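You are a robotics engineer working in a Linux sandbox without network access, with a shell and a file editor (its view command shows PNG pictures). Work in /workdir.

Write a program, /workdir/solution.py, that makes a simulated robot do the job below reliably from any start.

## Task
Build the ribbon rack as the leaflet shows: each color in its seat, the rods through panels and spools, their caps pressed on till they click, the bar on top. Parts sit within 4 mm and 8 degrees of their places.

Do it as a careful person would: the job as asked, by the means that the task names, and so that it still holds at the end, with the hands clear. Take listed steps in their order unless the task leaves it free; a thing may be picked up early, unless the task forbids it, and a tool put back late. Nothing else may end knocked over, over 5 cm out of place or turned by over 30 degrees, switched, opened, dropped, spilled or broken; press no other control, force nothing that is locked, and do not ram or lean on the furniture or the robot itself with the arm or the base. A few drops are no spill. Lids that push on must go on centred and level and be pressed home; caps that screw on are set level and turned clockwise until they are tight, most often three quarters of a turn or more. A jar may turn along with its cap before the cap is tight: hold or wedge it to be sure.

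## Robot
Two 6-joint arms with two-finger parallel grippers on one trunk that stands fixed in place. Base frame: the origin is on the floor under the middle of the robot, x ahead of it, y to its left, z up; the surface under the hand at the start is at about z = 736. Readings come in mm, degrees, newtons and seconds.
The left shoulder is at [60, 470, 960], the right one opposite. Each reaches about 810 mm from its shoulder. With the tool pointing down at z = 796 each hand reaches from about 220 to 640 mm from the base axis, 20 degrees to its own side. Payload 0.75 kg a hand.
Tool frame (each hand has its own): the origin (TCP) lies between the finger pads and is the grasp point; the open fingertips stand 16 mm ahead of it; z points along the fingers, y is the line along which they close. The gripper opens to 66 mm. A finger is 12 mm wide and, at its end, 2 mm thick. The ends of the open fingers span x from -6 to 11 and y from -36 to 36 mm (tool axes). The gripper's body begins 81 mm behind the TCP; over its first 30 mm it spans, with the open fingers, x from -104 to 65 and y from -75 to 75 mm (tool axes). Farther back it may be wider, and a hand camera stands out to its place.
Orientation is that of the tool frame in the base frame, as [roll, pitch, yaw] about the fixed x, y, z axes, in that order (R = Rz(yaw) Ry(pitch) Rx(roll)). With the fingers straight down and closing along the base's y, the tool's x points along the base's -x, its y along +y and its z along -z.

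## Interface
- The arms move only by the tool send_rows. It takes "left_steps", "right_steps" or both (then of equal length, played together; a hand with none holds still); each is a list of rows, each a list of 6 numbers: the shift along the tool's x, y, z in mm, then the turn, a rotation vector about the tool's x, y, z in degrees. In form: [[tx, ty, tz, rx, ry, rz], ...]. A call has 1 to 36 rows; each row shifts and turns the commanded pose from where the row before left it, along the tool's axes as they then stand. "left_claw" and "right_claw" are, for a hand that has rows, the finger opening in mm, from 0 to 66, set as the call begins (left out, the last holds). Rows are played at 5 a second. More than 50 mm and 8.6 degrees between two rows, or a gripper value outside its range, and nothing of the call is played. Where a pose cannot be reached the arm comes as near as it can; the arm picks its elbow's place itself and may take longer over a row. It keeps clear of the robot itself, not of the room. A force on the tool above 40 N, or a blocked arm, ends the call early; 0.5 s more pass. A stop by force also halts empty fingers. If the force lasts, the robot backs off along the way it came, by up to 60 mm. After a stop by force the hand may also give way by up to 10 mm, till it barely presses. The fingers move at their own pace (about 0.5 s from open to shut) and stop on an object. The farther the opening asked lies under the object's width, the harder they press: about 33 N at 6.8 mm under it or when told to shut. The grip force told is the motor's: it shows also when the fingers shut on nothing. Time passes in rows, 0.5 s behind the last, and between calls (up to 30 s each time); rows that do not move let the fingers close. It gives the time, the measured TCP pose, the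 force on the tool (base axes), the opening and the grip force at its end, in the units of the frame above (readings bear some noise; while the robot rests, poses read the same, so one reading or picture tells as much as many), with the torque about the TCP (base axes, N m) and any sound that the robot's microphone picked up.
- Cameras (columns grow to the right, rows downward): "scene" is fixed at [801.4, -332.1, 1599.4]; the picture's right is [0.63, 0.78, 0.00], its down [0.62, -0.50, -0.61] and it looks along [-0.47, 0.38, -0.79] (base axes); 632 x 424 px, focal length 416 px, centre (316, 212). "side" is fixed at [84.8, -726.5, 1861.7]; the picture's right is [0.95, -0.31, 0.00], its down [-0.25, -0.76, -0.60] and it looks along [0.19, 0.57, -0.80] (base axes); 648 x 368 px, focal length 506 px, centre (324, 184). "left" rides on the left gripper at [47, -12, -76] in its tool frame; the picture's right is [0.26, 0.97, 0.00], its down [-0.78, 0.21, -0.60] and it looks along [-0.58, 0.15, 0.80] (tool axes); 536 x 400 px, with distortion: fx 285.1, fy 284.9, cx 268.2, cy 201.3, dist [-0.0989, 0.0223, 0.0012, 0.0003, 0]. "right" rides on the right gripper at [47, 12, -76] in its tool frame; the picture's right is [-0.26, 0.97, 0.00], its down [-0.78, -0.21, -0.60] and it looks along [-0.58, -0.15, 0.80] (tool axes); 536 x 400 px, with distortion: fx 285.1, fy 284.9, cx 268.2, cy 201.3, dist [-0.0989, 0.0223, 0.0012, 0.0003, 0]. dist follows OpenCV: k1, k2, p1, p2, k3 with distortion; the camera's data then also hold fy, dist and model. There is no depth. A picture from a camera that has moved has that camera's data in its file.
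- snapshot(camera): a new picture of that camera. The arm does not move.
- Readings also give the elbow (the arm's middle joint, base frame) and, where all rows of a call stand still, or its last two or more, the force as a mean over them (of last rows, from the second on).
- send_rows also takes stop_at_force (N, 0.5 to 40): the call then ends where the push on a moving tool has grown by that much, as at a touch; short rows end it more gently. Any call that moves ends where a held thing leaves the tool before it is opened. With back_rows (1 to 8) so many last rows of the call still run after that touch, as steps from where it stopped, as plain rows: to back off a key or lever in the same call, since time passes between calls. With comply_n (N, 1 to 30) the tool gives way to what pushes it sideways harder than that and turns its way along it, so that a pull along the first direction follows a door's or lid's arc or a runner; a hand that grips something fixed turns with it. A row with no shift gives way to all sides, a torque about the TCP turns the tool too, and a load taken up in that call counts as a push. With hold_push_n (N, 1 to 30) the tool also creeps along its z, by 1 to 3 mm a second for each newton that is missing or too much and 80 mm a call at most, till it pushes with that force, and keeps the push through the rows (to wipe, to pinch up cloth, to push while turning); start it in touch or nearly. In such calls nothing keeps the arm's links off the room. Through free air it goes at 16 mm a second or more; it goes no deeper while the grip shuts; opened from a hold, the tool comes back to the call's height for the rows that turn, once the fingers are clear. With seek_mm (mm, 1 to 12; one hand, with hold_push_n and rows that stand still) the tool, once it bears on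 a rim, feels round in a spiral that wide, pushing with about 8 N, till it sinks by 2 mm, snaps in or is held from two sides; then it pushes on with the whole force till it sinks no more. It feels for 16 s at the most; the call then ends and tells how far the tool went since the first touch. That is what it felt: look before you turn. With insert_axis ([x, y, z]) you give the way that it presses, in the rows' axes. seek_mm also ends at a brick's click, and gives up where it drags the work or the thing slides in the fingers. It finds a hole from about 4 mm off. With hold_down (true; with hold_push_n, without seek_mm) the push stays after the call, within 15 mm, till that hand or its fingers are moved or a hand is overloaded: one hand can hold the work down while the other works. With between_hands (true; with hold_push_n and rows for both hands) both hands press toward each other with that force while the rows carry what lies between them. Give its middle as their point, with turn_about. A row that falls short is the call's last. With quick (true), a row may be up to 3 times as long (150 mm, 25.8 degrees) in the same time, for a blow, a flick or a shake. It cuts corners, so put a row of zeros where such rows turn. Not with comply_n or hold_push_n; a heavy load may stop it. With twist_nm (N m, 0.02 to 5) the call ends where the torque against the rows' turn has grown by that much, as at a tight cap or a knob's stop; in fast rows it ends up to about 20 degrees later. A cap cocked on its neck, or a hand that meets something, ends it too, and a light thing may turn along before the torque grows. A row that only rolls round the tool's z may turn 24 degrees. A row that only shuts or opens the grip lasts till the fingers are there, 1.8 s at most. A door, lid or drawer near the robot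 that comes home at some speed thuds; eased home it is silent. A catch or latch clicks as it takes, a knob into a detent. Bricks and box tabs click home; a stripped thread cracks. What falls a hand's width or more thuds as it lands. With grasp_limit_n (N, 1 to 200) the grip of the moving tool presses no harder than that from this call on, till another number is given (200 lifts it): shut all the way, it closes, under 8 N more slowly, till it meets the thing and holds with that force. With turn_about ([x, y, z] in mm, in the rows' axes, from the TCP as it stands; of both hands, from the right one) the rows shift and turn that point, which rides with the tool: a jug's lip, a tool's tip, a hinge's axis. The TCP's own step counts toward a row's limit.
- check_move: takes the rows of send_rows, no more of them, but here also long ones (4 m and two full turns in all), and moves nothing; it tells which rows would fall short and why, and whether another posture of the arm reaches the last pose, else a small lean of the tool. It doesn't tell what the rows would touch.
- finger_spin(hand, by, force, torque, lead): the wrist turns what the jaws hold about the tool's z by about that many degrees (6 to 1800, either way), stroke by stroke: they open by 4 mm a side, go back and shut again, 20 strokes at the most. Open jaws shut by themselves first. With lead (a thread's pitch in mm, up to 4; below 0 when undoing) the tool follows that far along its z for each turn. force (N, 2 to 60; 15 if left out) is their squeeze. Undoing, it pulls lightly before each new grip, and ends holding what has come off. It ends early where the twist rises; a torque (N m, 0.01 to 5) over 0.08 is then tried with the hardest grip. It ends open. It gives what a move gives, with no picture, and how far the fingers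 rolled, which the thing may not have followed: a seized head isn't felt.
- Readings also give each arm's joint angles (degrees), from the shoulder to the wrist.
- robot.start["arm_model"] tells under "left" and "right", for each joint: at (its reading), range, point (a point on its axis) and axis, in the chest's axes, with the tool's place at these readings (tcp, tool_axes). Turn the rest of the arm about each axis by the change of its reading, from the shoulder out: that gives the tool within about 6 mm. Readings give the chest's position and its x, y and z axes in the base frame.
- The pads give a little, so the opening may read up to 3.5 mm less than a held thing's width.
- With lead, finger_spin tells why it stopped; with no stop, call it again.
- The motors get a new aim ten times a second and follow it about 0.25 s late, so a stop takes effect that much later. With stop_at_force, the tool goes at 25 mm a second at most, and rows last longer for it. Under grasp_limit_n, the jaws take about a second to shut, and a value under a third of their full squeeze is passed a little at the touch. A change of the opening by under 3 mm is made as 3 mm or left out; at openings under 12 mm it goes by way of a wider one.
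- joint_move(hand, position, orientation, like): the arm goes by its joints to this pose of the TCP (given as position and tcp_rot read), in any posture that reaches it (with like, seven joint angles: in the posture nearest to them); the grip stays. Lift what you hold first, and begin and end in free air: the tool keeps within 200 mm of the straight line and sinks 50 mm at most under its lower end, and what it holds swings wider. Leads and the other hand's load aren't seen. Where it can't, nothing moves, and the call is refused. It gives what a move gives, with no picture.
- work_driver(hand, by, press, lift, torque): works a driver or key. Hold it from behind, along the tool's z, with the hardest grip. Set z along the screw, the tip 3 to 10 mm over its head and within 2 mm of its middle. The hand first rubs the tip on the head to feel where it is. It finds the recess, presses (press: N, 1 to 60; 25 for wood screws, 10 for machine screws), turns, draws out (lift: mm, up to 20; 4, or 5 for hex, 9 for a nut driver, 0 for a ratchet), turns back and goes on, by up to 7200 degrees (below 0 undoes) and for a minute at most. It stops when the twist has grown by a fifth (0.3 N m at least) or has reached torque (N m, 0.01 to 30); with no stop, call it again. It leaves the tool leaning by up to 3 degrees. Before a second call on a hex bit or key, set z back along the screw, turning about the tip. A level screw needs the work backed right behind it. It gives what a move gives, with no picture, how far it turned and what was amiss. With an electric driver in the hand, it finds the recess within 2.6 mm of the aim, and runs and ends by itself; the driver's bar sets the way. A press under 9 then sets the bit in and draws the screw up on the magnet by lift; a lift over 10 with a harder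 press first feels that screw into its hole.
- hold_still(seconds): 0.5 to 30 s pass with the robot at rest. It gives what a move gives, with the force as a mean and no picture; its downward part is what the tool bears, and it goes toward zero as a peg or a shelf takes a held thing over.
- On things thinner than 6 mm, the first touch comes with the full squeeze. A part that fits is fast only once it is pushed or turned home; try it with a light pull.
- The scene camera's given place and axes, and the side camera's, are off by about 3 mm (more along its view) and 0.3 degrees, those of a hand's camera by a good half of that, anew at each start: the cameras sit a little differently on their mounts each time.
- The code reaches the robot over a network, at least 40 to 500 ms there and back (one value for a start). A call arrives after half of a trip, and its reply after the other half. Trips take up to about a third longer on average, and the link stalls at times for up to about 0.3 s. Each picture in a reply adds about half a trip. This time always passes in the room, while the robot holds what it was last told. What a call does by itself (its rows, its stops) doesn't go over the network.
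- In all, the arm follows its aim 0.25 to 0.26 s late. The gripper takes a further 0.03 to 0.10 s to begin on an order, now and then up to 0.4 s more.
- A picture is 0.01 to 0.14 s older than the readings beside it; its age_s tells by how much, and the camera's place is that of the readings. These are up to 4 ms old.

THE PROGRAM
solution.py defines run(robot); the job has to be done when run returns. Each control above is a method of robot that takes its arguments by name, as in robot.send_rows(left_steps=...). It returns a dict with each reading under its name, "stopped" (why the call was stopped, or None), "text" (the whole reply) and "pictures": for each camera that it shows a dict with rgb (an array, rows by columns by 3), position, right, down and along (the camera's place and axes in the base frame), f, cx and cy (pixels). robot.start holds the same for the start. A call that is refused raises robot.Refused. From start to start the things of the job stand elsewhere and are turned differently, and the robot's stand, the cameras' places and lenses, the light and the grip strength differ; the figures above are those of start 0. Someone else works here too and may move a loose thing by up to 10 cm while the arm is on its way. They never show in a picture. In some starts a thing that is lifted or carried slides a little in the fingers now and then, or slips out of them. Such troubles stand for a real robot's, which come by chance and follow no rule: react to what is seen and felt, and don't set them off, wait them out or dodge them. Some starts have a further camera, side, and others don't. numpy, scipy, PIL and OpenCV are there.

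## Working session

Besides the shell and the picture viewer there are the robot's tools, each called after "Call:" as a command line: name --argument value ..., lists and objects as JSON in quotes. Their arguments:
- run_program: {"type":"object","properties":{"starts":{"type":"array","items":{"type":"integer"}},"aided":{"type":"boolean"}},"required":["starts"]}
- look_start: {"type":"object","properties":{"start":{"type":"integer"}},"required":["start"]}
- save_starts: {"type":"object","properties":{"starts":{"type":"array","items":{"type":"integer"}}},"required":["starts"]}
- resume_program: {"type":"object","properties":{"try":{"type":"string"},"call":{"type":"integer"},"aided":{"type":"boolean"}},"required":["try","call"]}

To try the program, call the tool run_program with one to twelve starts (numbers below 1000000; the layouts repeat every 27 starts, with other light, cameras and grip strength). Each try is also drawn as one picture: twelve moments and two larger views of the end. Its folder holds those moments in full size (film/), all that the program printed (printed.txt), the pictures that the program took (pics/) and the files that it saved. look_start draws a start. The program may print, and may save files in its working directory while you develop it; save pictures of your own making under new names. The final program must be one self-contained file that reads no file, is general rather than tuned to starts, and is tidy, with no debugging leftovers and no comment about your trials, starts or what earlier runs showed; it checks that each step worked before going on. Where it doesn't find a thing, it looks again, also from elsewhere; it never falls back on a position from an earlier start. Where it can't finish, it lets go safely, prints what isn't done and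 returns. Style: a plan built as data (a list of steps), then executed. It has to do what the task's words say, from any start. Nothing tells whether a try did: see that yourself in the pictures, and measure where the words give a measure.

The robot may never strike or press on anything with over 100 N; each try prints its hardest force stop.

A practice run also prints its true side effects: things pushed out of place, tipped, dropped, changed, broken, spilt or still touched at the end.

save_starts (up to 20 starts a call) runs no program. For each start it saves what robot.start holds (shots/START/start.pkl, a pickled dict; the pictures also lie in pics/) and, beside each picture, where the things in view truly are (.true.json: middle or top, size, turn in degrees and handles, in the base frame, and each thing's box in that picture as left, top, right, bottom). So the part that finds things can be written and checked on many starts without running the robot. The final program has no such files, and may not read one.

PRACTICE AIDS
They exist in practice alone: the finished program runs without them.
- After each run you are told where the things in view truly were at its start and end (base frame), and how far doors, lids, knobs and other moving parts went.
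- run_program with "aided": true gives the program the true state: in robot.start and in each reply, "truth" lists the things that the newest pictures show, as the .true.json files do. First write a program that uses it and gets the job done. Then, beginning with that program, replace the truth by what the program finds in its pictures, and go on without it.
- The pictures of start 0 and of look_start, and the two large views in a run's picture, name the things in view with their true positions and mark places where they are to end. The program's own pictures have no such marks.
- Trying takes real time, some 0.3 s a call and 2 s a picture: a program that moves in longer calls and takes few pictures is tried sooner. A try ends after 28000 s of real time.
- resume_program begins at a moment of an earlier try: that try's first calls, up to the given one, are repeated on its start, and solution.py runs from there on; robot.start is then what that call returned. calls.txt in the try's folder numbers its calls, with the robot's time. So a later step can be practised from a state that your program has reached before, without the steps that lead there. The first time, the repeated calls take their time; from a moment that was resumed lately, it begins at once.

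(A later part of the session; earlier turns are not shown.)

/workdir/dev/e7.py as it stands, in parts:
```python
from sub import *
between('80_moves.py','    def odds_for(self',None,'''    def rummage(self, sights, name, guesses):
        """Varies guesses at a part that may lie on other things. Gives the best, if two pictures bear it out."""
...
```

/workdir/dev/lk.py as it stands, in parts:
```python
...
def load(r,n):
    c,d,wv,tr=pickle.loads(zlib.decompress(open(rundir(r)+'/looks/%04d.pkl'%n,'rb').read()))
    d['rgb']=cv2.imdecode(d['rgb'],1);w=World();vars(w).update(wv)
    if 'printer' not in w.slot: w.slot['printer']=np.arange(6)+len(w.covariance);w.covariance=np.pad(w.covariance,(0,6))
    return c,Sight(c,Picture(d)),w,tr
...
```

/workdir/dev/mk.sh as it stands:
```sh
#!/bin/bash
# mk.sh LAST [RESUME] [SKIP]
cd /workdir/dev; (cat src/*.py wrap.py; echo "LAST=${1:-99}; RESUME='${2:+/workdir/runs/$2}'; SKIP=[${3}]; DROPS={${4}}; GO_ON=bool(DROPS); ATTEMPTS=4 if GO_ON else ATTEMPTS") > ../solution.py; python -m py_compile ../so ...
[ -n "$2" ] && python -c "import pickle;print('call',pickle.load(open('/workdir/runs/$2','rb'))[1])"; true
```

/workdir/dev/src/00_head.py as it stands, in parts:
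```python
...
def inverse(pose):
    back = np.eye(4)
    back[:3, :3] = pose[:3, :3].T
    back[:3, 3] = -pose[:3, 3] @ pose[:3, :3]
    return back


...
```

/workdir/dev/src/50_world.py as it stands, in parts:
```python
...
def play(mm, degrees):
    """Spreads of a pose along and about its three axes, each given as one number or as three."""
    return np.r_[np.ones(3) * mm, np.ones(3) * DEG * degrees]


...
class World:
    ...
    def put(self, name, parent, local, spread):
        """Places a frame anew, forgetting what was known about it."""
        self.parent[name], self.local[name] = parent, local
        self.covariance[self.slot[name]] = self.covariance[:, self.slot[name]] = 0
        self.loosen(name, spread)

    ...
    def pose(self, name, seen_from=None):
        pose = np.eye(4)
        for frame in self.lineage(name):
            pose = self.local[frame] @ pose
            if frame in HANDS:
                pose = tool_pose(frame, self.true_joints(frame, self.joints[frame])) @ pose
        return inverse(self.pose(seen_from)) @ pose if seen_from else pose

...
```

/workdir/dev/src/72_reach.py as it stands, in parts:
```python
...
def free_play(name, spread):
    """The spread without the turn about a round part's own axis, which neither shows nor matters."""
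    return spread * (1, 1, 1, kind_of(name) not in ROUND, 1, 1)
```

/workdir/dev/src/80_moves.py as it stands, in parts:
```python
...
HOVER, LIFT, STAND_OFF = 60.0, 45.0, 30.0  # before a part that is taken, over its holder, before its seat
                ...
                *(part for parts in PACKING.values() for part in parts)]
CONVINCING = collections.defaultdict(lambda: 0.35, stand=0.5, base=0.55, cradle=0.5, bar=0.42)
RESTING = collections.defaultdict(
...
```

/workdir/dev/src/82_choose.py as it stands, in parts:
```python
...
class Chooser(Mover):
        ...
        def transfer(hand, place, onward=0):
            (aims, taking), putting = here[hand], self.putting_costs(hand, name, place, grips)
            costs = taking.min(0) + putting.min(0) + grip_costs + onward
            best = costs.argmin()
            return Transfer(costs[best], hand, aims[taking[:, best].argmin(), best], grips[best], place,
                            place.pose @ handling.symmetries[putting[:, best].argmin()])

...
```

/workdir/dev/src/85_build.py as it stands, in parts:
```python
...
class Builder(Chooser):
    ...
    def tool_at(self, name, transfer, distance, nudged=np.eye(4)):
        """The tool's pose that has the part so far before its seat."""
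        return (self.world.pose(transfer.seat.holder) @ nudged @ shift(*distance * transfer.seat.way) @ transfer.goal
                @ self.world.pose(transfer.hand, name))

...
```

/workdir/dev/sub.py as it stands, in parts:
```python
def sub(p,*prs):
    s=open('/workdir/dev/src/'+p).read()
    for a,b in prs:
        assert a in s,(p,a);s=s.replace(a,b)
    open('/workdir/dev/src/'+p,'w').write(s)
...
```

```bash
cd /workdir/dev && cat src/82_choose.py src/90_plan.py
```

```text
# ---------------------------------------------------------------------------------------------------
# Choosing hands and grips

# A part's pose in a holder, the direction from which it goes in there, over what length it is guided, at which
# distances from home its way in is checked, which hands may bring it, and a cost for resting there loosely.
Seat = collections.namedtuple("Seat", "pose way entry stages holder hands risk", defaults=[(-0.5,), "base", HANDS, 0])
# The tool's pose on the part before the fingers shut (aim) and after (grip), and the part's pose in the holder.
Transfer = collections.namedtuple("Transfer", "cost hand aim grip seat goal")
MOST_LEAN, STOPOVER_COST, LET_GO = 72 * DEG, 2.5, 10.0
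AWKWARD, HANDY, HANDY_SPOT, MEETING_POINT = 12.0, 3.2, (410, 110), (400, 0, 160)
BETWEEN_ROWS = [Seat(shift(x, 0, PLATE_TOP + TENON_LENGTH) @ turn(Z, 90 * DEG), Z, 45, (12, -1), risk=1.5)
                for x in (-25, 0, 25)]


class Chooser(Mover):
    """Finds out which hand can bring a part to its seat, and with which grip."""

    setbacks = 0  # in the step at hand; after one, other grips and stopovers get a chance

    def way_of(self, seat):
        return self.world.pose(seat.holder)[:3, :3] @ seat.way

    def hold_costs(self, hand, name, tools, way_out, width, opening):
        """For each tool pose on a part: the cost of being there, and of leaving with the part or without it."""
        lean = np.arccos(np.clip(-tools[..., 2, 2], -1, 1))
        costs, upright = np.full(lean.shape, np.inf), lean < MOST_LEAN
        if upright.any():
            tools = tools[upright]
            passed = np.array([tools, tools @ shift(z=-25), tools @ shift(z=-HOVER), shift(*way_out) @ tools])
            strains = strain(hand, passed)
            effort = (lean[upright] / (60 * DEG)) ** 2 + strains[0] + 0.4 * strains.max(0)
            for poses, gap in zip([tools, *passed], (width - 3, opening, opening, WIDE_OPEN, width - 3)):
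                fair = np.flatnonzero(np.isfinite(effort))
                room = self.room(hand, poses[fair], hand_balls(gap), (name, other(hand)))
                brushing = np.select([room > 0.5, room > -2], [0, 7 - 3 * room], np.inf)
                effort[fair] += (np.maximum(0, 4.5 - room) / 3) ** 2 + brushing
            costs[upright] = effort
        return costs

    def taking_costs(self, hand, name, handling):
        """Tool poses on a part that lead to each of its grips (one column a grip), and what they cost."""
        turns = (ROLLS[:, None] @ ENDS).reshape(-1, 4, 4) if name == "bar" else handling.symmetries
        aims = turns[:, None] @ handling.grips
        tools = self.world.pose(name) @ aims
        return aims, self.hold_costs(hand, name, tools, LIFT * Z, handling.width, handling.opening)

    def best_hold(self, hands, name, handling):
        """Which of the hands takes hold of a part the most easily, and the tool's pose on the part."""
        aims, costs = map(np.array, zip(*(self.taking_costs(hand, name, handling) for hand in hands)))
        best = np.unravel_index(np.argmin(costs + handling.grip_costs), costs.shape)
        note("hold", costs[best], best)
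        if np.isinf(costs[best]):
            raise Trouble(f"the {name} is out of reach")
        return hands[best[0]], aims[best]

    def putting_costs(self, hand, name, seat, grips, opening=None):
        """The cost of putting a part into a seat, for each of its symmetries and each of those grips."""
        handling = HANDLING[kind_of(name)]
        released = self.world.pose(seat.holder) @ shift(*max(0, seat.stages[-1]) * seat.way) @ seat.pose
        tools = released @ handling.symmetries[:, None] @ grips
        way_out = self.way_of(seat) * (seat.entry + STAND_OFF)
        return (self.hold_costs(hand, name, tools, way_out, handling.width, opening or handling.width + LET_GO)
                + (0 if hand in seat.hands else np.inf))

    def is_free(self, name, place, margin):
        """Whether a thing would stay so far from all others in that place, its holder apart."""
        world, balls = self.world, part_balls(SHAPES[name], place.pose)
        others = [(SHAPES[thing], world.pose(thing)) for thing in world.things() if thing not in (name, place.holder)]
        return clearance(world.pose(place.holder)[None], balls, others, 0)[0] > margin

    def table_places(self, name, spots, headings, risk=0):
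        """Places on the bare table where a thing fits."""
        for spot, angle in itertools.product(np.reshape(spots, (-1, 2)), headings):
            pose = shift(*spot) @ turn(Z, angle * DEG) @ RESTING[kind_of(name)][0]
            place = Seat(pose, Z, 20, (-2,), "table", risk=risk)
            if np.sum(self.bareness[spots_under(name, pose)] < 0) < 4 and self.is_free(name, place, 6):
                yield place

    def stopovers(self, name):
        """Free places where a part can wait to be taken anew."""
        kind = kind_of(name)
        places = [seat for part, seat in SEATS.items() if kind_of(part) == kind and part != name and seat.way[2]]
        places += [Seat(pose, Z, TENON_LENGTH, holder=holder) for holder, parts in PACKING.items()
                   for part, pose in parts.items() if kind_of(part) == kind]
        if kind == "panel":
            places += BETWEEN_ROWS
        if kind in ("cap", "bar", "base"):
            places += self.table_places(name, grid((300, -120), (520, 150), 52), (-135, -90, -45), risk=3)
        return [place for place in places if self.world.lineage(place.holder) and self.is_free(name, place, 1)]

    def choose(self, name, seat):
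        """The best transfer of a part to a seat; or to a stopover, if no one grip serves well at both ends."""
        handling, holder = HANDLING[kind_of(name)], self.world.parent[name]
        whims = functools.partial(np.random.default_rng(self.setbacks).uniform, 0, min(self.setbacks, 3) / 2)
        if holder in HANDS:
            grips, grip_costs = self.world.pose(holder, name)[None], 0
            here = {holder: (grips[None], np.zeros((1, 1)))}
        else:
            grips, grip_costs = handling.grips, handling.grip_costs + whims(len(handling.grips))
            here = {hand: self.taking_costs(hand, name, handling) for hand in HANDS}

        def transfer(hand, place, onward=0):
            (aims, taking), putting = here[hand], self.putting_costs(hand, name, place, grips)
            costs = taking.min(0) + putting.min(0) + grip_costs + onward
            best = costs.argmin()
            return Transfer(costs[best], hand, aims[taking[:, best].argmin(), best], grips[best], place,
                            place.pose @ handling.symmetries[putting[:, best].argmin()])

        def by_grip(place, opening=None):
            return np.array([self.putting_costs(hand, name, place, handling.grips, opening).min(0) for hand in HANDS])

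        choices, finish = [transfer(hand, seat) for hand in here], by_grip(seat)
        if min(choice.cost for choice in choices) > np.min(finish + handling.grip_costs) + STOPOVER_COST:
            places = self.stopovers(name)
            there = np.reshape([by_grip(place, handling.opening) for place in places], (-1, *finish.shape))
            tolls = STOPOVER_COST + whims(len(places)) + [place.risk for place in places]
            for _ in range(3):
                onward = np.min(there + handling.grip_costs + finish, (1, 2)) + tolls
                finish = np.minimum(finish, np.min(there + onward[:, None, None], 0, initial=np.inf))
            choices += [transfer(hand, place, cost) for place, cost in zip(places, onward) if np.isfinite(cost)
                        for hand in here if np.isfinite(here[hand][1].min())]
            if holder in HANDS:  # a part that has turned in the fingers may have to be let go a little short
                choices += [transfer(holder, place._replace(stages=(gap,)), cost + 2 * gap)
                            for place, cost in zip(places, onward) for gap in (3, 6, 9, 13)]
        return min(choices, key=lambda choice: choice.cost)

    def choose_of_twins(self, name, seat):
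        """Like choose, but the part trades names with its twin if that one is easier to get."""
        transfer, twin = self.choose(name, seat), name.replace("first", "second")
        if twin != name and self.world.parent[name] == self.world.parent.get(twin) != "base":
            rival = self.choose(twin, seat)
            if rival.cost < transfer.cost:
                self.world.swap(name, twin)
                return rival
        return transfer

    def meeting(self, giver, name):
        """The tool's pose in which a hand holds a part out, and the pose on the part in which the other takes it."""
        handling, grip = HANDLING[kind_of(name)], self.world.pose(giver, name)
        aims = (handling.symmetries[:, None] @ handling.grips).reshape(-1, 4, 4)
        room = clearance(aims, hand_balls(WIDE_OPEN), [(HAND_BULK, grip)], -np.inf)
        angles = np.array(list(itertools.product(range(0, 360, 30), (30, 45, 60), range(0, 360, 45)))) * DEG
        offers = np.array([self.world.pose("table") @ shift(*MEETING_POINT) @ turn(Z, yaw) @ turn(Y, np.pi - lean)
                           @ turn(Z, roll) for yaw, lean, roll in angles])[:, None]
        costs = np.tile(handling.grip_costs, len(handling.symmetries)) + ((40 - room) / 15) ** 2
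        for hand, tools in ((giver, offers), (other(giver), offers @ inverse(grip) @ aims)):
            from_own_side = tools[..., :3, 2] @ unit(SIDE[hand] * Y - Z)
            costs = costs + strain(hand, tools) + strain(hand, tools @ shift(z=-HOVER)) - 6 * from_own_side
        offer, aim = np.unravel_index(costs.argmin(), costs.shape)
        note("meeting", costs.min() + 12, room[aim], angles[offer] / DEG, aims[aim][:3, 2], aims[aim][:3, 3])
        return offers[offer, 0], aims[aim]

    def imagined(self):
        """A copy to try things out on."""
        trial = copy.copy(self)
        trial.world = self.world.copy()
        return trial

    def awkwardness(self, pose):
        """How hard it would be to put in panels, rods and caps with the base in that pose on the table."""
        trial, cost = self.imagined(), 0
        trial.world.put("base", "table", pose, SEATED)
        for name, seat in SEATS.items():
            if kind_of(name) == "panel":
                cost += max(0, trial.choose_of_twins(name, seat).cost - AWKWARD)
            trial.world.put(name, "base", seat.pose, SEATED)
            if len(seat.hands) == 1 and np.isfinite(cost):
                handling = HANDLING[kind_of(name)]
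                cost += np.min(trial.putting_costs(*seat.hands, name, seat, handling.grips) + handling.grip_costs)
        return cost

    def handy_place(self):
        """The free place for the base that is the easiest to bring it to and to work at, after its cost."""
        spots = sorted(grid((340, -150), (530, 290), 8).reshape(-1, 2),
                       key=lambda spot: np.linalg.norm((spot - HANDY_SPOT) / (2, 3)))
        least, best = np.inf, None
        for place in itertools.islice(self.table_places("base", spots, (-98, -110, -86)), 70):
            cost = self.awkwardness(place.pose) + self.choose("base", place).cost
            if cost < least:
                least, best = cost, place
            if least < HANDY:
                break
        return least, best


# ---------------------------------------------------------------------------------------------------
# The plan, in the leaflet's order. In the base, x runs to the right and y to the back.

def spool_row(y, *colours):
    return [("set_in", f"{colour} spool", Seat(shift((number - 2) * SEAT_PITCH, y, AXIS_Z), Z, DIVIDER_HEIGHT))
            for number, colour in enumerate(colours)]


def panel_seat(x):
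    return Seat(shift(x, 0, PANEL_Z), Z, TENON_LENGTH, (9, -0.5))


def rod_seat(y):
    return Seat(shift(-PANEL_X - 5, y, AXIS_Z), -X, ROD_LENGTH, (155, 110, 65, 28, 8, -0.5), hands=["left"])


def cap_seat(y):
    return Seat(shift(CAP_X, y, AXIS_Z), X, CAP_BORE, (1,), hands=["right"])


PLAN = [
    ("make_handy", "base"),
    *spool_row(ROW_Y, "purple", "pink", "teal", "brown", "black"),
    *spool_row(-ROW_Y, "red", "orange", "yellow", "green", "blue"),
    ("set_in", "first panel", panel_seat(-PANEL_X)),
    ("set_in", "second panel", panel_seat(PANEL_X)),
    ("set_in", "first rod", rod_seat(ROW_Y)),
    ("set_in", "second rod", rod_seat(-ROW_Y)),
    ("press_on", "first cap", cap_seat(ROW_Y), "first rod"),
    ("press_on", "second cap", cap_seat(-ROW_Y), "second rod"),
    ("set_in", "bar", Seat(shift(z=PANEL_Z + NOTCH_Z - BAR_NOTCH), Z, PANEL_TOP - NOTCH_Z + BAR_NOTCH, (8, -0.5)))]
SEATS = {name: details[0] for _, name, *details in PLAN if details}


def run(robot):
    builder = Builder(robot)
    for number, step in enumerate(PLAN):
        try:
            builder.carry_out(*step)
        except Trouble as trouble:
            print(f"Giving up: {trouble}. Not in place: " + ", ".join(name for _, name, *_ in PLAN[number:]))
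            break
    else:
        print("The rack is built.")
    builder.stand_clear()
```

```bash
cd /workdir/dev && cat src/85_build.py
```

```text
# ---------------------------------------------------------------------------------------------------
# The steps of the job

# Per kind of part: its points that enter a seat first, how truly they have to come (along the seat's axes),
# and the view from which the other hand has to watch, if any.
Fitting = collections.namedtuple("Fitting", "points tolerance view", defaults=[None])
FITTING = dict(
    base=Fitting([(0, 0, 0)], (3, 3, 2)),
    spool=Fitting([(0, -14, -18), (0, 14, -18)], (0.9, 1.5, 2)),
    panel=Fitting([(0, -25, -TENON_LENGTH), (0, 25, -TENON_LENGTH)], (0.6, 0.65, 1.8), (0, 35, 130)),
    rod=Fitting([(ROD_LENGTH, 0, 0)], (2, 1, 1)),
    cap=Fitting([(-CAP_LENGTH / 2, 0, 0)], (2, 0.8, 0.8)),
    bar=Fitting([(-PANEL_X, 0, 0), (PANEL_X, 0, 0)], (0.8, 0.6, 1.8), (80, 30, 130)))
PRESSES = (0, 4, 8, 12, 16, 20, 24, 28)  # N
IN_PLACE = play(3, 6)
ATTEMPTS = 8


def off_axis(name, pose, seat):
    """The angle by which a part is turned from the nearest of its symmetric poses in a seat."""
    turned = inverse(pose) @ seat.pose @ HANDLING[kind_of(name)].symmetries
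    return Rotation.from_matrix(turned[:, :3, :3]).magnitude().min()


def nudge(name, seat, attempt, distance, drift):
    """A small motion in the holder's axes for a part that has caught: a shift, or a tilt if it is far in."""
    aside = 0.35 * attempt ** 0.8 * turn(seat.way, 2.4 * attempt)[:3, 1] * FITTING[kind_of(name)].tolerance
    depth = seat.entry - distance
    if depth < 40:
        return shift(*aside - drift)
    pivot = shift(*seat.pose[:3, 3] - seat.way * depth / 4)
    return pivot @ from_step(np.r_[0, 0, 0, np.cross(3 * aside / depth, seat.way)]) @ inverse(pivot)


class Builder(Chooser):
    """Carries out the steps of the plan."""

    def find_missing(self):
        """Looks for all things whose place is not known."""
        missing = [name for name in SEARCH_ORDER if name not in self.world.parent]
        if missing:
            self.search(missing, if_seen=[] if self.bareness.any() else ["printer"])
        if self.world.parent["base"] == "table" and self.world.pose("base")[1, 0] > 0:
            self.world.hand_over("base", "table", turn(Z, np.pi))

    def offset(self, name, seat):
        """How far a part is from a seat, in the holder's axes."""
        return self.world.pose(name, seat.holder)[:3, 3] - seat.pose[:3, 3]

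    def is_seated(self, name, seat):
        return (self.world.parent.get(name) == seat.holder and np.linalg.norm(self.offset(name, seat)) < IN_PLACE[0]
                and off_axis(name, self.world.local[name], seat) < IN_PLACE[3])

    def is_threaded(self, name, seat):
        """Whether a part that goes in from the side is at least partway in."""
        offset = self.offset(name, seat)
        return not seat.way[2] and offset @ seat.way < seat.entry and np.linalg.norm(np.cross(offset, seat.way)) < 6

    def grips(self, hand, name):
        return -5 < self.world.opening[hand] - handling_for(name, self.world.pose(hand, name)).width < 3

    def grasp(self, hand, name, aim):
        """Shuts the fingers on a part, with the tool at that pose on it."""
        world, handling = self.world, handling_for(name, aim)
        self.travel(hand, world.pose(name) @ aim @ shift(z=-HOVER))
        self.insist(self.look(hand, name), name, play(0, 0), play(4, 8))
        way = -(world.pose(name) @ aim)[:3, 2]
        self.approach(hand, world.pose(name) @ aim @ shift(z=-18), way, claw=handling.opening)
        self.look(hand, name)
        self.align(hand, world.pose(name) @ aim, way, np.eye(4), [(3, 0, 10)], (1.3, 1, 1.3))
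        self.set_claw(hand, 0)
        note("grasp", name, world.opening[hand], self.reply[f"{hand}_grip_force"])
        if not self.grips(hand, name):
            raise Trouble(f"the {name} is not between the fingers")

    def take(self, name, seat, transfer):
        """Takes hold of a part, and lifts it unless it is threaded into its seat."""
        world, hand, holder = self.world, transfer.hand, self.world.parent[name]
        self.park(other(hand))
        self.grasp(hand, name, transfer.aim)
        tool, place, threaded = world.pose(hand), world.local[name], self.is_threaded(name, seat)
        world.put(name, hand, inverse(transfer.grip), free_play(name, play(1.5, 2.5)))
        world.jostle(holder, 1.5)
        try:
            if not threaded:
                self.slide(hand, shift(z=LIFT) @ tool, 1.5 * SLOW)
            self.look(hand, holder)
        except Trouble:  # the part sticks, or the holder has come along: set it down again
            self.slide(hand, tool, SLOW, touching=True)
            world.put(name, holder, place, free_play(name, play(2, 4)))
            raise
        note("in hand", step_between(inverse(transfer.grip), world.local[name]) / play(1, 1))

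    def raise_if_fallen(self, name, seat):
        """A part that has fallen over is lifted as it lies, and passed to the other hand for its usual grip."""
        world = self.world
        if world.parent[name] not in HANDS and has_fallen(name, world.pose(name)[2, :3]):
            hand, aim = self.best_hold(HANDS, name, FALLEN_HANDLING[kind_of(name)])
            self.take(name, seat, Transfer(0, hand, aim, aim, seat, seat.pose))
        giver = world.parent[name]
        if giver in HANDS and has_fallen(name, -world.pose(giver, name)[:3, 2]):
            tool, aim = self.meeting(giver, name)
            self.travel(giver, tool)
            self.look(giver)
            self.grasp(other(giver), name, aim)
            world.put(name, other(giver), inverse(aim), play(1.5, 2.5))
            self.open_and_leave(giver)
            self.park(giver)
            self.look(other(giver))

    def pick(self, name, seat):
        """Sees to it that a hand holds the part. Tells where it is to go."""
        self.raise_if_fallen(name, seat)
        transfer = self.choose_of_twins(name, seat)
        note("choice", transfer.cost, transfer.hand, transfer.seat.holder, transfer.seat.pose[:3, 3], "lean", np.arccos(np.clip(-transfer.grip[2, 2], -1, 1)) / DEG)
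        if np.isinf(transfer.cost):
            raise Trouble(f"the {name} is out of reach")
        if self.world.parent[name] not in HANDS:
            self.take(name, seat, transfer)
        return transfer

    def tool_at(self, name, transfer, distance, nudged=np.eye(4)):
        """The tool's pose that has the part so far before its seat."""
        return (self.world.pose(transfer.seat.holder) @ nudged @ shift(*distance * transfer.seat.way) @ transfer.goal
                @ self.world.pose(transfer.hand, name))

    def lead_in(self, name, transfer):
        """Lines the held part up with its seat and moves it in. Where it catches, it comes again a little aside."""
        world, hand, seat, fitting = self.world, transfer.hand, transfer.seat, FITTING[kind_of(name)]
        tool_at, way = functools.partial(self.tool_at, name, transfer), self.way_of(seat)
        outside, unturned = tool_at(seat.entry + STAND_OFF), inverse(transfer.goal) @ seat.pose
        if not self.is_threaded(name, seat):
            self.travel(hand, shift(z=12) @ outside)
        watched = (fitting.view and seat.holder != "table"
                   and self.watch(other(hand), world.pose(name)[:3, 3] - 20 * Z, fitting.view))

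        def distance_seen():
            if watched:
                self.look(other(hand), seat.holder, name)
            sight = self.look(hand, seat.holder)
            if kind_of(name) == "rod" and self.offset(name, seat) @ seat.way > seat.entry + 15:
                self.fit_tilt(sight, name)
            if not self.grips(hand, name):
                raise Trouble(f"the {name} has slipped out of the fingers")
            if np.any(np.array(gap_between(world.pose(hand, name), transfer.grip)) > (7, 10 * DEG)):
                raise Trouble(f"the {name} has slid in the fingers")
            return self.offset(name, seat) @ seat.way

        try:
            distance, drift = distance_seen(), np.zeros(3)
            for attempt in range(8):
                nudged = nudge(name, seat, attempt, distance, drift)
                if distance > seat.entry - min(12, seat.entry / 3):
                    self.approach(hand, tool_at(seat.entry + 8), way)
                    distance = distance_seen()
                    self.align(hand, tool_at(seat.entry + 2.5, nudged), way, world.local[name] @ unturned, *fitting[:2])
                for stage in [stage for stage in seat.stages if stage < min(distance, seat.entry)]:
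                    self.slide(hand, tool_at(stage, nudged), SLOW if stage < 20 else 2 * SLOW, touching=True)
                    if name == "bar" and attempt > 1 and stage < 0:  # rubbed to and fro, its notches find the panels
                        for along in (3, -3, 0):
                            self.slide(hand, tool_at(stage, shift(along)), SLOW, touching=True)
                    world.jostle(seat.holder, 1.5)
                    world.loosen(name, free_play(name, play(0.4, 0.3 if kind_of(name) == "rod" else 0.8)))
                    distance = distance_seen()
                    note(" stage", stage, self.offset(name, seat), step_between(seat.pose, world.pose(name, seat.holder) @ inverse(transfer.goal) @ seat.pose)[3:] / DEG)
                    if distance > stage + (12 if seat.holder == "table" else 3.5):
                        break
                    nudged = np.eye(4) if kind_of(name) == "rod" else nudged
                else:
                    return
                miss = apply(world.pose(name, seat.holder) @ unturned - seat.pose, fitting.points).mean(0)
                drift = 0.8 * drift + 0.5 * np.clip(miss - miss @ seat.way * seat.way, -1.5, 1.5)
                note("CAUGHT", name, distance, miss, drift)
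                self.slide(hand, tool_at(distance + 8), touching=True)
            raise Trouble(f"the {name} does not go in")
        except Trouble:  # back along the way in, so that the hand is free to rise
            if self.grips(hand, name):
                length = max(0, (outside - world.pose(hand))[:3, 3] @ way)
                self.slide(hand, shift(*length * way) @ world.pose(hand), touching=True)
                if (outside - world.pose(hand))[:3, 3] @ way > 2 * HELD_UP:  # it sticks: leave it rather than drag all
                    world.put(name, seat.holder, world.pose(name, seat.holder), free_play(name, play(3, 3)))
            raise

    def open_and_leave(self, hand):
        self.set_claw(hand, min(WIDE_OPEN, self.world.opening[hand] + LET_GO + 1))
        self.slide(hand, self.world.pose(hand) @ shift(z=-HOVER))
        self.set_claw(hand, WIDE_OPEN)

    def inspect(self, hand, name):
        """Looks where a part has come to rest."""
        world, holder = self.world, self.world.parent[name]
        threaded = kind_of(name) == "rod" and holder == "base"
        sight = self.look(hand, holder)
        before = world.local[name]
        if threaded:
            self.insist(sight, name, play((3, 0.4, 0.4), 0.2), play((10, 0.6, 0.6), 0.3))
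        else:
            self.insist(sight, name, play(1.2, 2), play(6, 12))
        note("seated", name, (world.local[name] - before)[:3, 3], gap_between(world.local[name], before)[1] / DEG, sight.edge_match(world, [name])[:2], sight.colour_match(world, [name]))

    def let_go(self, name, transfer):
        self.world.put(name, transfer.seat.holder, transfer.goal, play(0, 0))
        self.world.jostle(transfer.seat.holder, 0.7)
        self.open_and_leave(transfer.hand)
        if not self.clicked:
            self.inspect(transfer.hand, name)

    def squeeze(self, aims, forces, way):
        """Takes both hands from one aim (joint readings) to another while their push on each other changes evenly."""
        rows = {}
        for hand in HANDS:
            torques = np.outer(np.linspace(*forces, 6), self.torques(hand, self.world.joints[hand], -SIDE[hand] * way))
            start, *path = np.linspace(aims[0][hand], aims[1][hand], 6)
            rows[hand] = self.drives[hand].rows(start, path, torques)
        self.send(rows)

    def press_together(self, name, transfer, rod):
        """Presses the cap in the right hand ever harder against the rod in the left, till it clicks or a grip gives."""
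        world, way = self.world, self.way_of(transfer.seat)
        tools = dict(left=shift(*way * np.clip(-self.offset(rod, SEATS[rod]) @ X, 0, 4)) @ world.pose("left"),
                     right=self.tool_at(name, transfer, 0))
        home = {hand: world.readings_for(hand, tools[hand]) for hand in HANDS}
        aims = [dict(world.joints), home]
        with contextlib.suppress(Trouble):  # a stop ends the press, and takes the push off by itself
            for forces in itertools.pairwise(PRESSES):
                self.squeeze(aims[-2:], forces, way)
                for hand in HANDS:
                    note("squeeze", forces, hand, self.world.pose(hand, "base")[:3, 3], (home[hand] - self.world.joints[hand]) / DEG, self.reply[f"{hand}_ft_force"], self.world.opening[hand])
                aims.append({hand: aims[-1][hand] + 0.5 * (home[hand] - world.joints[hand]) for hand in HANDS})
                past_home = sum(SIDE[hand] * (tools[hand] - world.pose(hand))[:3, 3] @ way for hand in HANDS)
                note("past", forces[1], past_home)
                if self.clicked or past_home > 7:
                    break
            self.squeeze([aims[-2], dict(world.joints)], (forces[1], 0), way)
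        world.jostle("base", 3)

    def make_handy(self, name):
        """Moves the base if the hands cannot work at both its ends; first the bar, if that makes room for it."""
        world, without_bar = self.world, self.imagined()
        present = self.awkwardness(world.local[name]) if world.parent[name] == "table" else np.inf
        if present < AWKWARD:
            return True
        without_bar.world.forget("bar")
        (cost, place), (least, wanted) = self.handy_place(), without_bar.handy_place()
        note("handy", present, cost, place and place.pose[:2, 3], least, wanted and wanted.pose[:2, 3])
        if least + STOPOVER_COST < cost or world.parent["bar"] in HANDS:
            aside = [stop for stop in self.stopovers("bar") if gap_between(wanted.pose, stop.pose)[0] > 220]
            if aside:
                name, cost, place = "bar", least, min(aside, key=lambda stop: self.choose("bar", stop).cost)
        if cost + STOPOVER_COST >= present:
            return True
        self.set_in(name, place)
        world.forget(name)
        return False

    def set_in(self, name, seat):
        """Moves a part to its seat, or one stop nearer to it. True once it is seen there."""
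        if self.is_seated(name, seat):
            cost, hand, aim, *_ = self.choose(name, seat)
            if np.isfinite(cost):
                self.travel(hand, self.world.pose(name) @ aim @ shift(z=-HOVER))
                self.inspect(hand, name)
        else:
            transfer = self.pick(name, seat)
            self.lead_in(name, transfer)
            self.let_go(name, transfer)
        return self.is_seated(name, seat)

    def press_on(self, name, seat, rod):
        """Like set_in, for a cap: the left hand holds the rod against the push. True once the cap has clicked."""
        if self.clicked:
            return True
        transfer = self.pick(name, seat)
        if transfer.seat is seat:
            self.grasp("left", rod, self.best_hold(["left"], rod, HANDLING["rod"])[1])
            self.world.jostle("base", 1.5)
            self.lead_in(name, transfer)
            self.press_together(name, transfer, rod)
            self.let_go(name, transfer)
            self.open_and_leave("left")
        else:
            self.lead_in(name, transfer)
            self.let_go(name, transfer)
        return self.clicked

    def lay_down(self, hand, name):
        """Lowers a part onto the bare table, however it lies in the fingers, and lets it go."""
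        world = self.world
        balls = np.vstack([hand_balls(WIDE_OPEN), part_balls(SHAPES[name], world.pose(name, hand))])
        upright = shift(z=np.max(balls[:, 2] + balls[:, 3]) + 2) @ turn(Y, np.pi)
        tools = np.array([world.pose("table") @ shift(*spot) @ upright for spot in TABLE_SPOTS])
        cluttered = KDTree(TABLE_SPOTS[self.bareness <= 0]).query(TABLE_SPOTS)[0] < 50
        costs = (strain(hand, tools) + np.linalg.norm(TABLE_SPOTS[:, :2] - HANDY_SPOT, axis=1) / 50
                 + 50 * cluttered + 100 * (self.room(hand, tools, balls) < 1))
        self.travel(hand, shift(z=STAND_OFF) @ tools[costs.argmin()])
        self.slide(hand, tools[costs.argmin()], SLOW, touching=True)
        world.forget(name)
        self.open_and_leave(hand)

    def stand_clear(self):
        """Puts down what the hands hold, and takes them out of the way."""
        for hand in HANDS:
            for name in self.world.things(hand):
                transfers = [self.choose(name, place) for place in self.stopovers(name)]
                transfer = min(transfers, key=lambda transfer: transfer.cost, default=None)
                with contextlib.suppress(Trouble):
                    if transfer and np.isfinite(transfer.cost):
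                        self.lead_in(name, transfer)
                        self.let_go(name, transfer)
            with contextlib.suppress(Trouble):
                for name in self.world.things(hand):
                    self.lay_down(hand, name)
            with contextlib.suppress(Trouble):
                self.park(hand)

    def recover(self):
        """Gets both hands into free air, and notes what they no longer hold."""
        world = self.world
        world.waver()
        for hand in HANDS:
            for name in world.things(hand):
                if not self.grips(hand, name):
                    world.forget(name)
            with contextlib.suppress(Trouble):
                if not world.things(hand):
                    self.open_and_leave(hand)

    def carry_out(self, action, name, *details):
        """Works at a step of the plan till it is done."""
        self.setbacks, self.clicked = 0, False
        for _ in range(ATTEMPTS):
            try:
                self.find_missing()
                if getattr(self, action)(name, *details):
                    return
            except Trouble as trouble:
                print(f"Trouble with the {name}: {trouble}")
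                note("TROUBLE", trouble)
                self.setbacks += 1
                self.recover()
        raise Trouble(f"the {name} is not in its place after {ATTEMPTS} attempts")
```

```bash
cd /workdir/dev && sed -n 60,90p src/75_body.py; ls /workdir/runs | tail -20
```

```text
        return joint_twists(hand, joints).T @ np.r_[force, moment] / 1000

    def follow(self, hand, waypoints, pace, claw=None, touching=False):
        """Moves through joint readings."""
        drive, start = self.drives[hand], self.world.joints[hand]
        path, load = paced(hand, [start, *waypoints], pace), BASE_WEIGHT * Z * ("base" in self.world.things(hand))
        self.send({hand: drive.rows(start, path, [self.torques(hand, joints, load) for joints in (start, *path)])},
                  **({} if claw is None else {hand: claw}))
        began, aimed, ended = (tool_pose(hand, joints)[:3, 3]
                               for joints in (start, waypoints[-1], self.world.joints[hand]))
        if not touching and np.linalg.norm(aimed - ended) > HELD_UP:
            self.send({hand: drive.rows(self.world.joints[hand], [self.world.joints[hand]])})
            raise Trouble(f"something holds the {hand} hand up")
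        if not touching or (np.linalg.norm(aimed - began) > 30 and (aimed - ended) @ unit(aimed - began) < 2):
            drive.learn(start, self.world.joints[hand])

    def set_claw(self, hand, opening):
        self.send({hand: [STILL] * 4}, **{hand: opening})

    def regain_track(self, hand):
        """In free air: sets the commanded pose to a known one, from which rows can be reckoned."""
        drive = self.drives[hand]
        if not drive.exact:
            angles = Rotation.from_matrix(drive.command[:3, :3]).as_euler("xyz", degrees=True)
            with contextlib.suppress(self.robot.Refused):
                self._read(self.robot.joint_move(hand=hand, position=drive.command[:3, 3].tolist(),
                                                 orientation=angles.tolist(), like=self.reply[f"{hand}_joint angles"]))
                drive.exact = True


032_start45
033_start35
034_start51
034_start52
034_start53
034_start55
034_start56
034_start57
034_start58
034_start59
034_start60
034_start61
034_start62
034_start63
035_start63
036_start63
037_start63
038_start63
039_start63
040_start43
```

```bash
cd /workdir/dev && cat sub.py && PYTHONPATH=. python - <<'E'
from sub import *
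sub('85_build.py',
("""        outside, unturned = tool_at(seat.entry + STAND_OFF), inverse(transfer.goal) @ seat.pose
""","""        outside, unturned = tool_at(seat.entry + STAND_OFF), inverse(transfer.goal) @ seat.pose
        to_holder = inverse(world.pose(seat.holder))
"""),
("world.put(name, seat.holder, world.pose(name, seat.holder), free_play(name, play(3, 3)))","world.put(name, seat.holder, to_holder @ world.pose(name), free_play(name, play(3, 3)))"))
sub('80_moves.py',("cradle=0.5, bar=0.42)","cradle=0.5, bar=0.42, panel=1.0)"))
E
./mk.sh 99 034_start51/ck11.pkl "" '"first panel":0.2,"bar":0.2'; for s in 52 55 56 57; do python -c "import pickle;print($s,[ (k,pickle.load(open('/workdir/runs/034_start$s/ck%02d.pkl'%k,'rb'))[1]) for k in (11,12,17)])"; done
```

```text
def sub(p,*prs):
    s=open('/workdir/dev/src/'+p).read()
    for a,b in prs:
        assert a in s,(p,a);s=s.replace(a,b)
    open('/workdir/dev/src/'+p,'w').write(s)
def between(p,a,b,new):
    s=open('/workdir/dev/src/'+p).read();i=s.index(a);j=s.index(b,i) if b else len(s)
    open('/workdir/dev/src/'+p,'w').write(s[:i]+new+s[j:])
call 237
52 [(11, 226), (12, 315), (17, 483)]
55 [(11, 250), (12, 314), (17, 489)]
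56 [(11, 272), (12, 352), (17, 513)]
57 [(11, 242), (12, 276), (17, 436)]
```

Call:
resume_program --try "034_start51" --call 237 --aided true

```text
start 51: the program ran to its end; ended at 1095 s after 352 calls; force stops 0; side effects: none; picture: runs/041_start51/film.png
truly, at the start (base frame, mm): oak rack base middle [487.0, 132.0, 763.0], turned -93.0 degrees; red ribbon spool middle [275.0, 236.0, 776.0], turned -179.0 degrees; orange ribbon spool middle [377.0, -48.0, 776.0], turned -166.0 degrees; yellow ribbon spool middle [273.0, 340.0, 776.0], turned -179.0 degrees; green ribbon spool middle [353.0, 53.0, 776.0], turned -166.0 degrees; blue ribbon spool middle [402.0, -149.0, 776.0], turned -166.0 degrees; purple ribbon spool middle [276.0, 184.0, 776.0], turned -179.0 degrees; pink ribbon spool middle [390.0, -99.0, 776.0], turned -166.0 degrees; teal ribbon spool middle [272.0, 392.0, 776.0], turned -179.0 degrees; brown ribbon spool middle [365.0, 2.0, 776.0], turned -166.0 degrees; black ribbon spool middle [274.0, 288.0, 776.0], turned -179.0 degrees; white end panel middle [493.0, -46.0, 799.0], turned -60.0 degrees; white end panel middle [518.0, -89.0, 799.0], turned -60.0 degrees; wooden rod middle [564.0, 407.0, 767.0], turned -154.0 degrees; wooden rod middle [610.0, 430.0, 767.0], turned -154.0 degrees; oak tie bar middle [371.0, 385.0, 756.0], turned 86.0 degrees
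truly, at the end (base frame, mm): oak rack base middle [487.0, 132.0, 763.0], turned -93.0 degrees; red ribbon spool middle [454.0, 185.0, 788.0], turned -3.0 degrees; orange ribbon spool middle [451.0, 159.0, 788.0], turned 177.0 degrees; yellow ribbon spool middle [451.0, 133.0, 788.0], turned -3.0 degrees; green ribbon spool middle [450.0, 107.0, 788.0], turned -3.0 degrees; blue ribbon spool middle [448.0, 81.0, 788.0], turned -3.0 degrees; purple ribbon spool middle [526.0, 182.0, 788.0], turned -3.0 degrees; pink ribbon spool middle [523.0, 156.0, 788.0], turned 177.0 degrees; teal ribbon spool middle [523.0, 129.0, 789.0], turned 177.0 degrees; brown ribbon spool middle [522.0, 104.0, 788.0], turned 178.0 degrees; black ribbon spool middle [521.0, 77.0, 789.0], turned -3.0 degrees; white end panel middle [490.0, 206.0, 799.0], turned -93.0 degrees; white end panel middle [484.0, 56.0, 799.0], turned -92.0 degrees; wooden rod middle [452.0, 136.0, 788.0], turned 177.0 degrees; wooden rod middle [524.0, 133.0, 788.0], turned 177.0 degrees; oak tie bar middle [488.0, 132.0, 836.0], turned 87.0 degrees
Trouble with the first panel: dropped for a test
Trouble with the bar: dropped for a test
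```

```bash
cd /workdir/runs/041_start51 && grep -E "STEP|DROP|TROUBLE|search|rummage|hold |meeting|choice|seated|CAUGHT|END" log.txt | cut -c1-200; cd /workdir/dev; ./mk.sh 99 034_start55/ck11.pkl "" '"first panel":0.45,"second panel":0.3,"bar":0.45'
```

```text
[237] STEP 11 set_in ['first panel'] real 469 t 426.80
[237] choice 10.45 right base [25.  0. 33.] lean 56.00
[246] DROP first panel [497.73 -52.23 918.78]
[248] TROUBLE dropped for a test
[260] search first panel 1 [0.21 0.19 0.14 0.14 0.11 0.1 ] left camera
[260] rummage first panel 0.30 157 [391.75   8.7  759.52] [0.02 0.01 1.  ]
[266] search first panel 1 [0.16 0.16 0.15 0.12 0.11 0.09] scene camera
[266] rummage first panel 0.64 158 [463.23 -46.12 773.14] [-1.    0.08 -0.04]
[266] hold 0.90 (1 0 4)
[276] meeting 13.27 -12.55 [90. 30.  0.] [-0. -0. -1.] [ -0. -29.  67.]
[292] choice 0.02 left base [-75.5   0.   18.6] lean 0.33
[306] CAUGHT first panel 13.82 [-0.9  -0.78 13.82] [-0.45 -0.39  0.  ]
[321] seated first panel [-0.07  0.11  0.03] 0.24 (0.76 0.66) (0.84 1.00)
[321] STEP 12 set_in ['second panel'] real 744 t 615.70
[321] choice 10.44 right base [75.5  0.  18.6] lean 56.00
[344] CAUGHT second panel 13.47 [-1.97  0.5  13.47] [-0.75  0.25  0.  ]
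[354] CAUGHT second panel 13.46 [-1.39  0.21 13.46] [-1.29  0.3   0.  ]
[366] CAUGHT second panel 13.53 [ 0.65  0.15 13.53] [-0.71  0.32  0.  ]
[375] CAUGHT second panel 13.42 [-2.2   1.68 13.42] [-1.32  1.    0.  ]
[384] CAUGHT second panel 13.10 [-0.56 -0.99 13.1 ] [-1.34  0.31  0.  ]
[401] seated second panel [ 0.05  0.08 -0.08] 0.57 (0.85 0.95) (0.84 0.92)
[401] STEP 13 set_in ['first rod'] real 956 t 734.10
[401] choice 1.52 left base [-80.5  36.   41.4] lean 34.00
[431] seated first rod [-1.93 -0.27 -0.06] 0.01 (0.95 0.47) (0.91 1.00)
[431] STEP 14 set_in ['second rod'] real 1042 t 788.80
[431] choice 1.62 left base [-80.5 -36.   41.4] lean 34.00
[463] seated second rod [-1.06  0.15 -0.09] 0.01 (0.98 0.47) (0.87 1.00)
[463] STEP 15 press_on ['first cap'] real 1135 t 842.00
[463] choice 1.63 right base [92.6 36.  41.4] lean 30.00
[473] hold 0.63 (0 0 4)
[498] STEP 16 press_on ['second cap'] real 1329 t 913.10
[498] choice 3.89 right base [ 92.6 -36.   41.4] lean 18.00
[508] hold 0.68 (0 0 4)
[534] STEP 17 set_in ['bar'] real 1525 t 983.20
[534] choice 0.37 left base [ 0.   0.  79.6] lean 8.00
[545] DROP bar [376.46 380.13 845.32]
[547] TROUBLE dropped for a test
[559] search bar 1 [0.66 0.66 0.6  0.6  0.41 0.37] left camera
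[559] choice 0.51 left base [ 0.   0.  79.6] lean 8.00
[587] seated bar [0.11 0.36 0.29] 1.09 (0.86 0.71) (0.22 1.00)
[589] END real 1682
call 250
```

Call:
resume_program --try "034_start55" --call 250 --aided true

```text
start 55: the program ran to its end; ended at 1922 s after 492 calls; force stops 0; side effects: none; picture: runs/042_start55/film.png
truly, at the start (base frame, mm): oak rack base middle [467.0, 47.0, 762.0], turned -80.0 degrees; red ribbon spool middle [292.0, 117.0, 775.0], turned -161.0 degrees; orange ribbon spool middle [396.0, -223.0, 775.0], turned 177.0 degrees; yellow ribbon spool middle [257.0, 216.0, 775.0], turned -161.0 degrees; green ribbon spool middle [402.0, -119.0, 775.0], turned 177.0 degrees; blue ribbon spool middle [390.0, -326.0, 775.0], turned 177.0 degrees; purple ribbon spool middle [309.0, 68.0, 775.0], turned -161.0 degrees; pink ribbon spool middle [393.0, -275.0, 775.0], turned 177.0 degrees; teal ribbon spool middle [240.0, 265.0, 775.0], turned -161.0 degrees; brown ribbon spool middle [399.0, -171.0, 775.0], turned 177.0 degrees; black ribbon spool middle [275.0, 167.0, 775.0], turned -161.0 degrees; white end panel middle [539.0, -122.0, 798.0], turned -58.0 degrees; white end panel middle [565.0, -164.0, 798.0], turned -58.0 degrees; wooden rod middle [393.0, 336.0, 766.0], turned -158.0 degrees; wooden rod middle [441.0, 355.0, 766.0], turned -158.0 degrees; oak tie bar middle [587.0, 130.0, 755.0], turned -95.0 degrees
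truly, at the end (base frame, mm): oak rack base middle [467.0, 48.0, 762.0], turned -80.0 degrees; red ribbon spool middle [423.0, 94.0, 787.0], turned -170.0 degrees; orange ribbon spool middle [428.0, 68.0, 787.0], turned 10.0 degrees; yellow ribbon spool middle [431.0, 42.0, 787.0], turned 10.0 degrees; green ribbon spool middle [437.0, 15.0, 787.0], turned 10.0 degrees; blue ribbon spool middle [441.0, -10.0, 787.0], turned 10.0 degrees; purple ribbon spool middle [494.0, 106.0, 787.0], turned 10.0 degrees; pink ribbon spool middle [498.0, 79.0, 787.0], turned 10.0 degrees; teal ribbon spool middle [503.0, 54.0, 787.0], turned -170.0 degrees; brown ribbon spool middle [508.0, 29.0, 787.0], turned 10.0 degrees; black ribbon spool middle [511.0, 3.0, 787.0], turned 10.0 degrees; white end panel middle [525.0, -123.0, 769.0], turned -50.0 degrees; white end panel middle [525.0, -136.0, 822.0], turned -63.0 degrees; wooden rod middle [432.0, 44.0, 784.0], turned -169.0 degrees; wooden rod middle [502.0, 57.0, 784.0], turned -170.0 degrees; oak tie bar middle [467.0, 51.0, 773.0], turned -80.0 degrees
Trouble with the first panel: dropped for a test
Trouble with the first panel: the first panel is out of reach
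Trouble with the first panel: the first panel is out of reach
Trouble with the first panel: the first panel is out of reach
FAILED the first panel is not in its place after 4 attempts
Trouble with the second panel: dropped for a test
Trouble with the second panel: cannot find the second panel
Trouble with the second panel: cannot find the second panel
Trouble with the second panel: cannot find the second panel
FAILED the second panel is not in its place after 4 attempts
Trouble with the first cap: the first cap is not where it was
Trouble with the first cap: the first cap is out of reach
Trouble with the first cap: the first cap is out of reach
Trouble with the first cap: the first cap is out of reach
FAILED the first cap is not in its place after 4 attempts
Trouble with the second cap: the second cap is not where it was
Trouble with the second cap: the second cap is out of reach
Trouble with the second cap: the second cap is out of reach
Trouble with the second cap: the second cap is out of reach
FAILED the second cap is not in its place after 4 attempts
Trouble with the bar: dropped for a test
Trouble with the bar: the bar is not where it was
Trouble with the bar: the bar is not between the fingers
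Trouble with the bar: the bar is not between the fingers
FAILED the bar is not in its place after 4 attempts
```

```bash
cd /workdir/runs/042_start55 && grep -E "STEP|DROP|TROUBLE|search|rummage|hold |meeting|choice|seated|CAUGHT|END" log.txt | cut -c1-170 | head -30; ls looks | head -30 | tr '\n' ' '; cat /workdir/dev/lk.py | head -30
```

```text
[250] STEP 11 set_in ['first panel'] real 552 t 481.80
[250] choice 7.59 right base [25.  0. 33.] lean 32.00
[260] DROP first panel [518.05 -50.03 851.28]
[262] TROUBLE dropped for a test
[274] search first panel 1 [0.19 0.16 0.16 0.13 0.12 0.1 ] right camera
[274] rummage first panel 0.42 155 [507.5  -97.83 772.3 ] [-1.   -0.01 -0.01]
[280] search first panel 1 [0.16 0.14 0.11 0.11 0.1  0.1 ] side camera
[280] rummage first panel 0.49 158 [508.05 -98.59 772.65] [-1. -0. -0.]
[286] search first panel 1 [0.28 0.26 0.21 0.14 0.14 0.13] left camera
[286] rummage first panel 0.21 157 [743.63 554.51 762.22] [0. 0. 1.]
[292] search first panel 0.95 [0.16 0.15 0.14 0.13 0.13 0.12] side camera
[292] rummage first panel 0.22 154 [ 485.36 -177.44  777.64] [-0.01 -0.02  1.  ]
[298] search first panel 0.87 [0.18 0.16 0.16 0.13 0.13 0.13] right camera
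[298] rummage first panel 0.28 158 [ 499.37 -153.89  774.81] [-1.   -0.06 -0.06]
[304] search first panel 0.78 [0.16 0.16 0.13 0.11 0.09 0.09] side camera
[304] rummage first panel 0.55 156 [506.72 -95.28 775.56] [-1.   -0.07 -0.01]
[304] hold inf (0 0 0)
[304] TROUBLE the first panel is out of reach
[310] hold inf (0 0 0)
[310] TROUBLE the first panel is out of reach
[316] hold inf (0 0 0)
[316] TROUBLE the first panel is out of reach
[322] STEP 12 set_in ['second panel'] real 849 t 703.50
[322] choice 0.60 right base [75.5  0.  18.6] lean 24.00
[332] DROP second panel [ 546.4  -127.56  866.01]
[334] TROUBLE dropped for a test
[346] search second panel 1 [0.35 0.32 0.23 0.13 0.13 0.12] scene camera
[346] rummage second panel 0.31 155 [ 525.01 -105.54  762.06] [0. 0. 1.]
[352] search second panel 1 [0.46 0.34 0.33 0.17 0.14 0.13] side camera
[352] rummage second panel 0.38 156 [537.31 -98.89 761.82] [0. 0. 1.]
0252.pkl 0254.pkl 0259.pkl 0271.pkl 0272.pkl 0273.pkl 0274.pkl 0277.pkl 0278.pkl 0279.pkl 0280.pkl 0283.pkl 0284.pkl 0285.pkl 0286.pkl 0289.pkl 0290.pkl 0291.pkl 0292.pkl 0295.pkl 0296.pkl 0297.pkl 0298.pkl 0301.pkl 0302.pkl 0303.pkl 0304.pkl 0325.pkl 0327.pkl 0331.pkl """lk.py run n1 n2 ... : overlay after refit (suffix p = prior)"""
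from lib import *
import zlib,os
def rundir(r): return sorted(glob.glob(f'/workdir/runs/{r}*'))[0]
def load(r,n):
    c,d,wv,tr=pickle.loads(zlib.decompress(open(rundir(r)+'/looks/%04d.pkl'%n,'rb').read()))
    d['rgb']=cv2.imdecode(d['rgb'],1);w=World();vars(w).update(wv)
    if 'printer' not in w.slot: w.slot['printer']=np.arange(6)+len(w.covariance);w.covariance=np.pad(w.covariance,(0,6))
    return c,Sight(c,Picture(d)),w,tr
def numbers(r): return sorted(int(f[:4]) for f in os.listdir(rundir(r)+'/looks'))
def relook(c,S,w,focus='base'):
    b=Builder.__new__(Builder);b.world=w;b.snapshot=lambda c:S;b.look(c,focus);return b
if __name__=='__main__':
    r=sys.argv[1];N=numbers(r);ims=[];A=sys.argv[2:];sc=2 if len(A)==1 else 1.5 if len(A)<=2 else 1 if len(A)<=6 else .8
    for a in A:
        n=min(N,key=lambda k:abs(k-int(a.rstrip('pr'))));c,S,w,tr=load(r,n)
        if a[-1] not in 'pr': relook(c,S,w)
        im=draw(S,w,s=sc,names=[c if c in HANDS else 'left'] if a[-1]=='r' else None);cv2.putText(im,str(n),(5,20),0,.6,(255,255,0),2);ims.append(im)
    montage(ims,'a',min(len(A),3 if len(A)<=6 else 4))
```

```bash
cd /workdir/dev && export OMP_NUM_THREADS=1 OPENBLAS_NUM_THREADS=1 && python lk.py 042 273r 303r
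```

```text
(no output)
```

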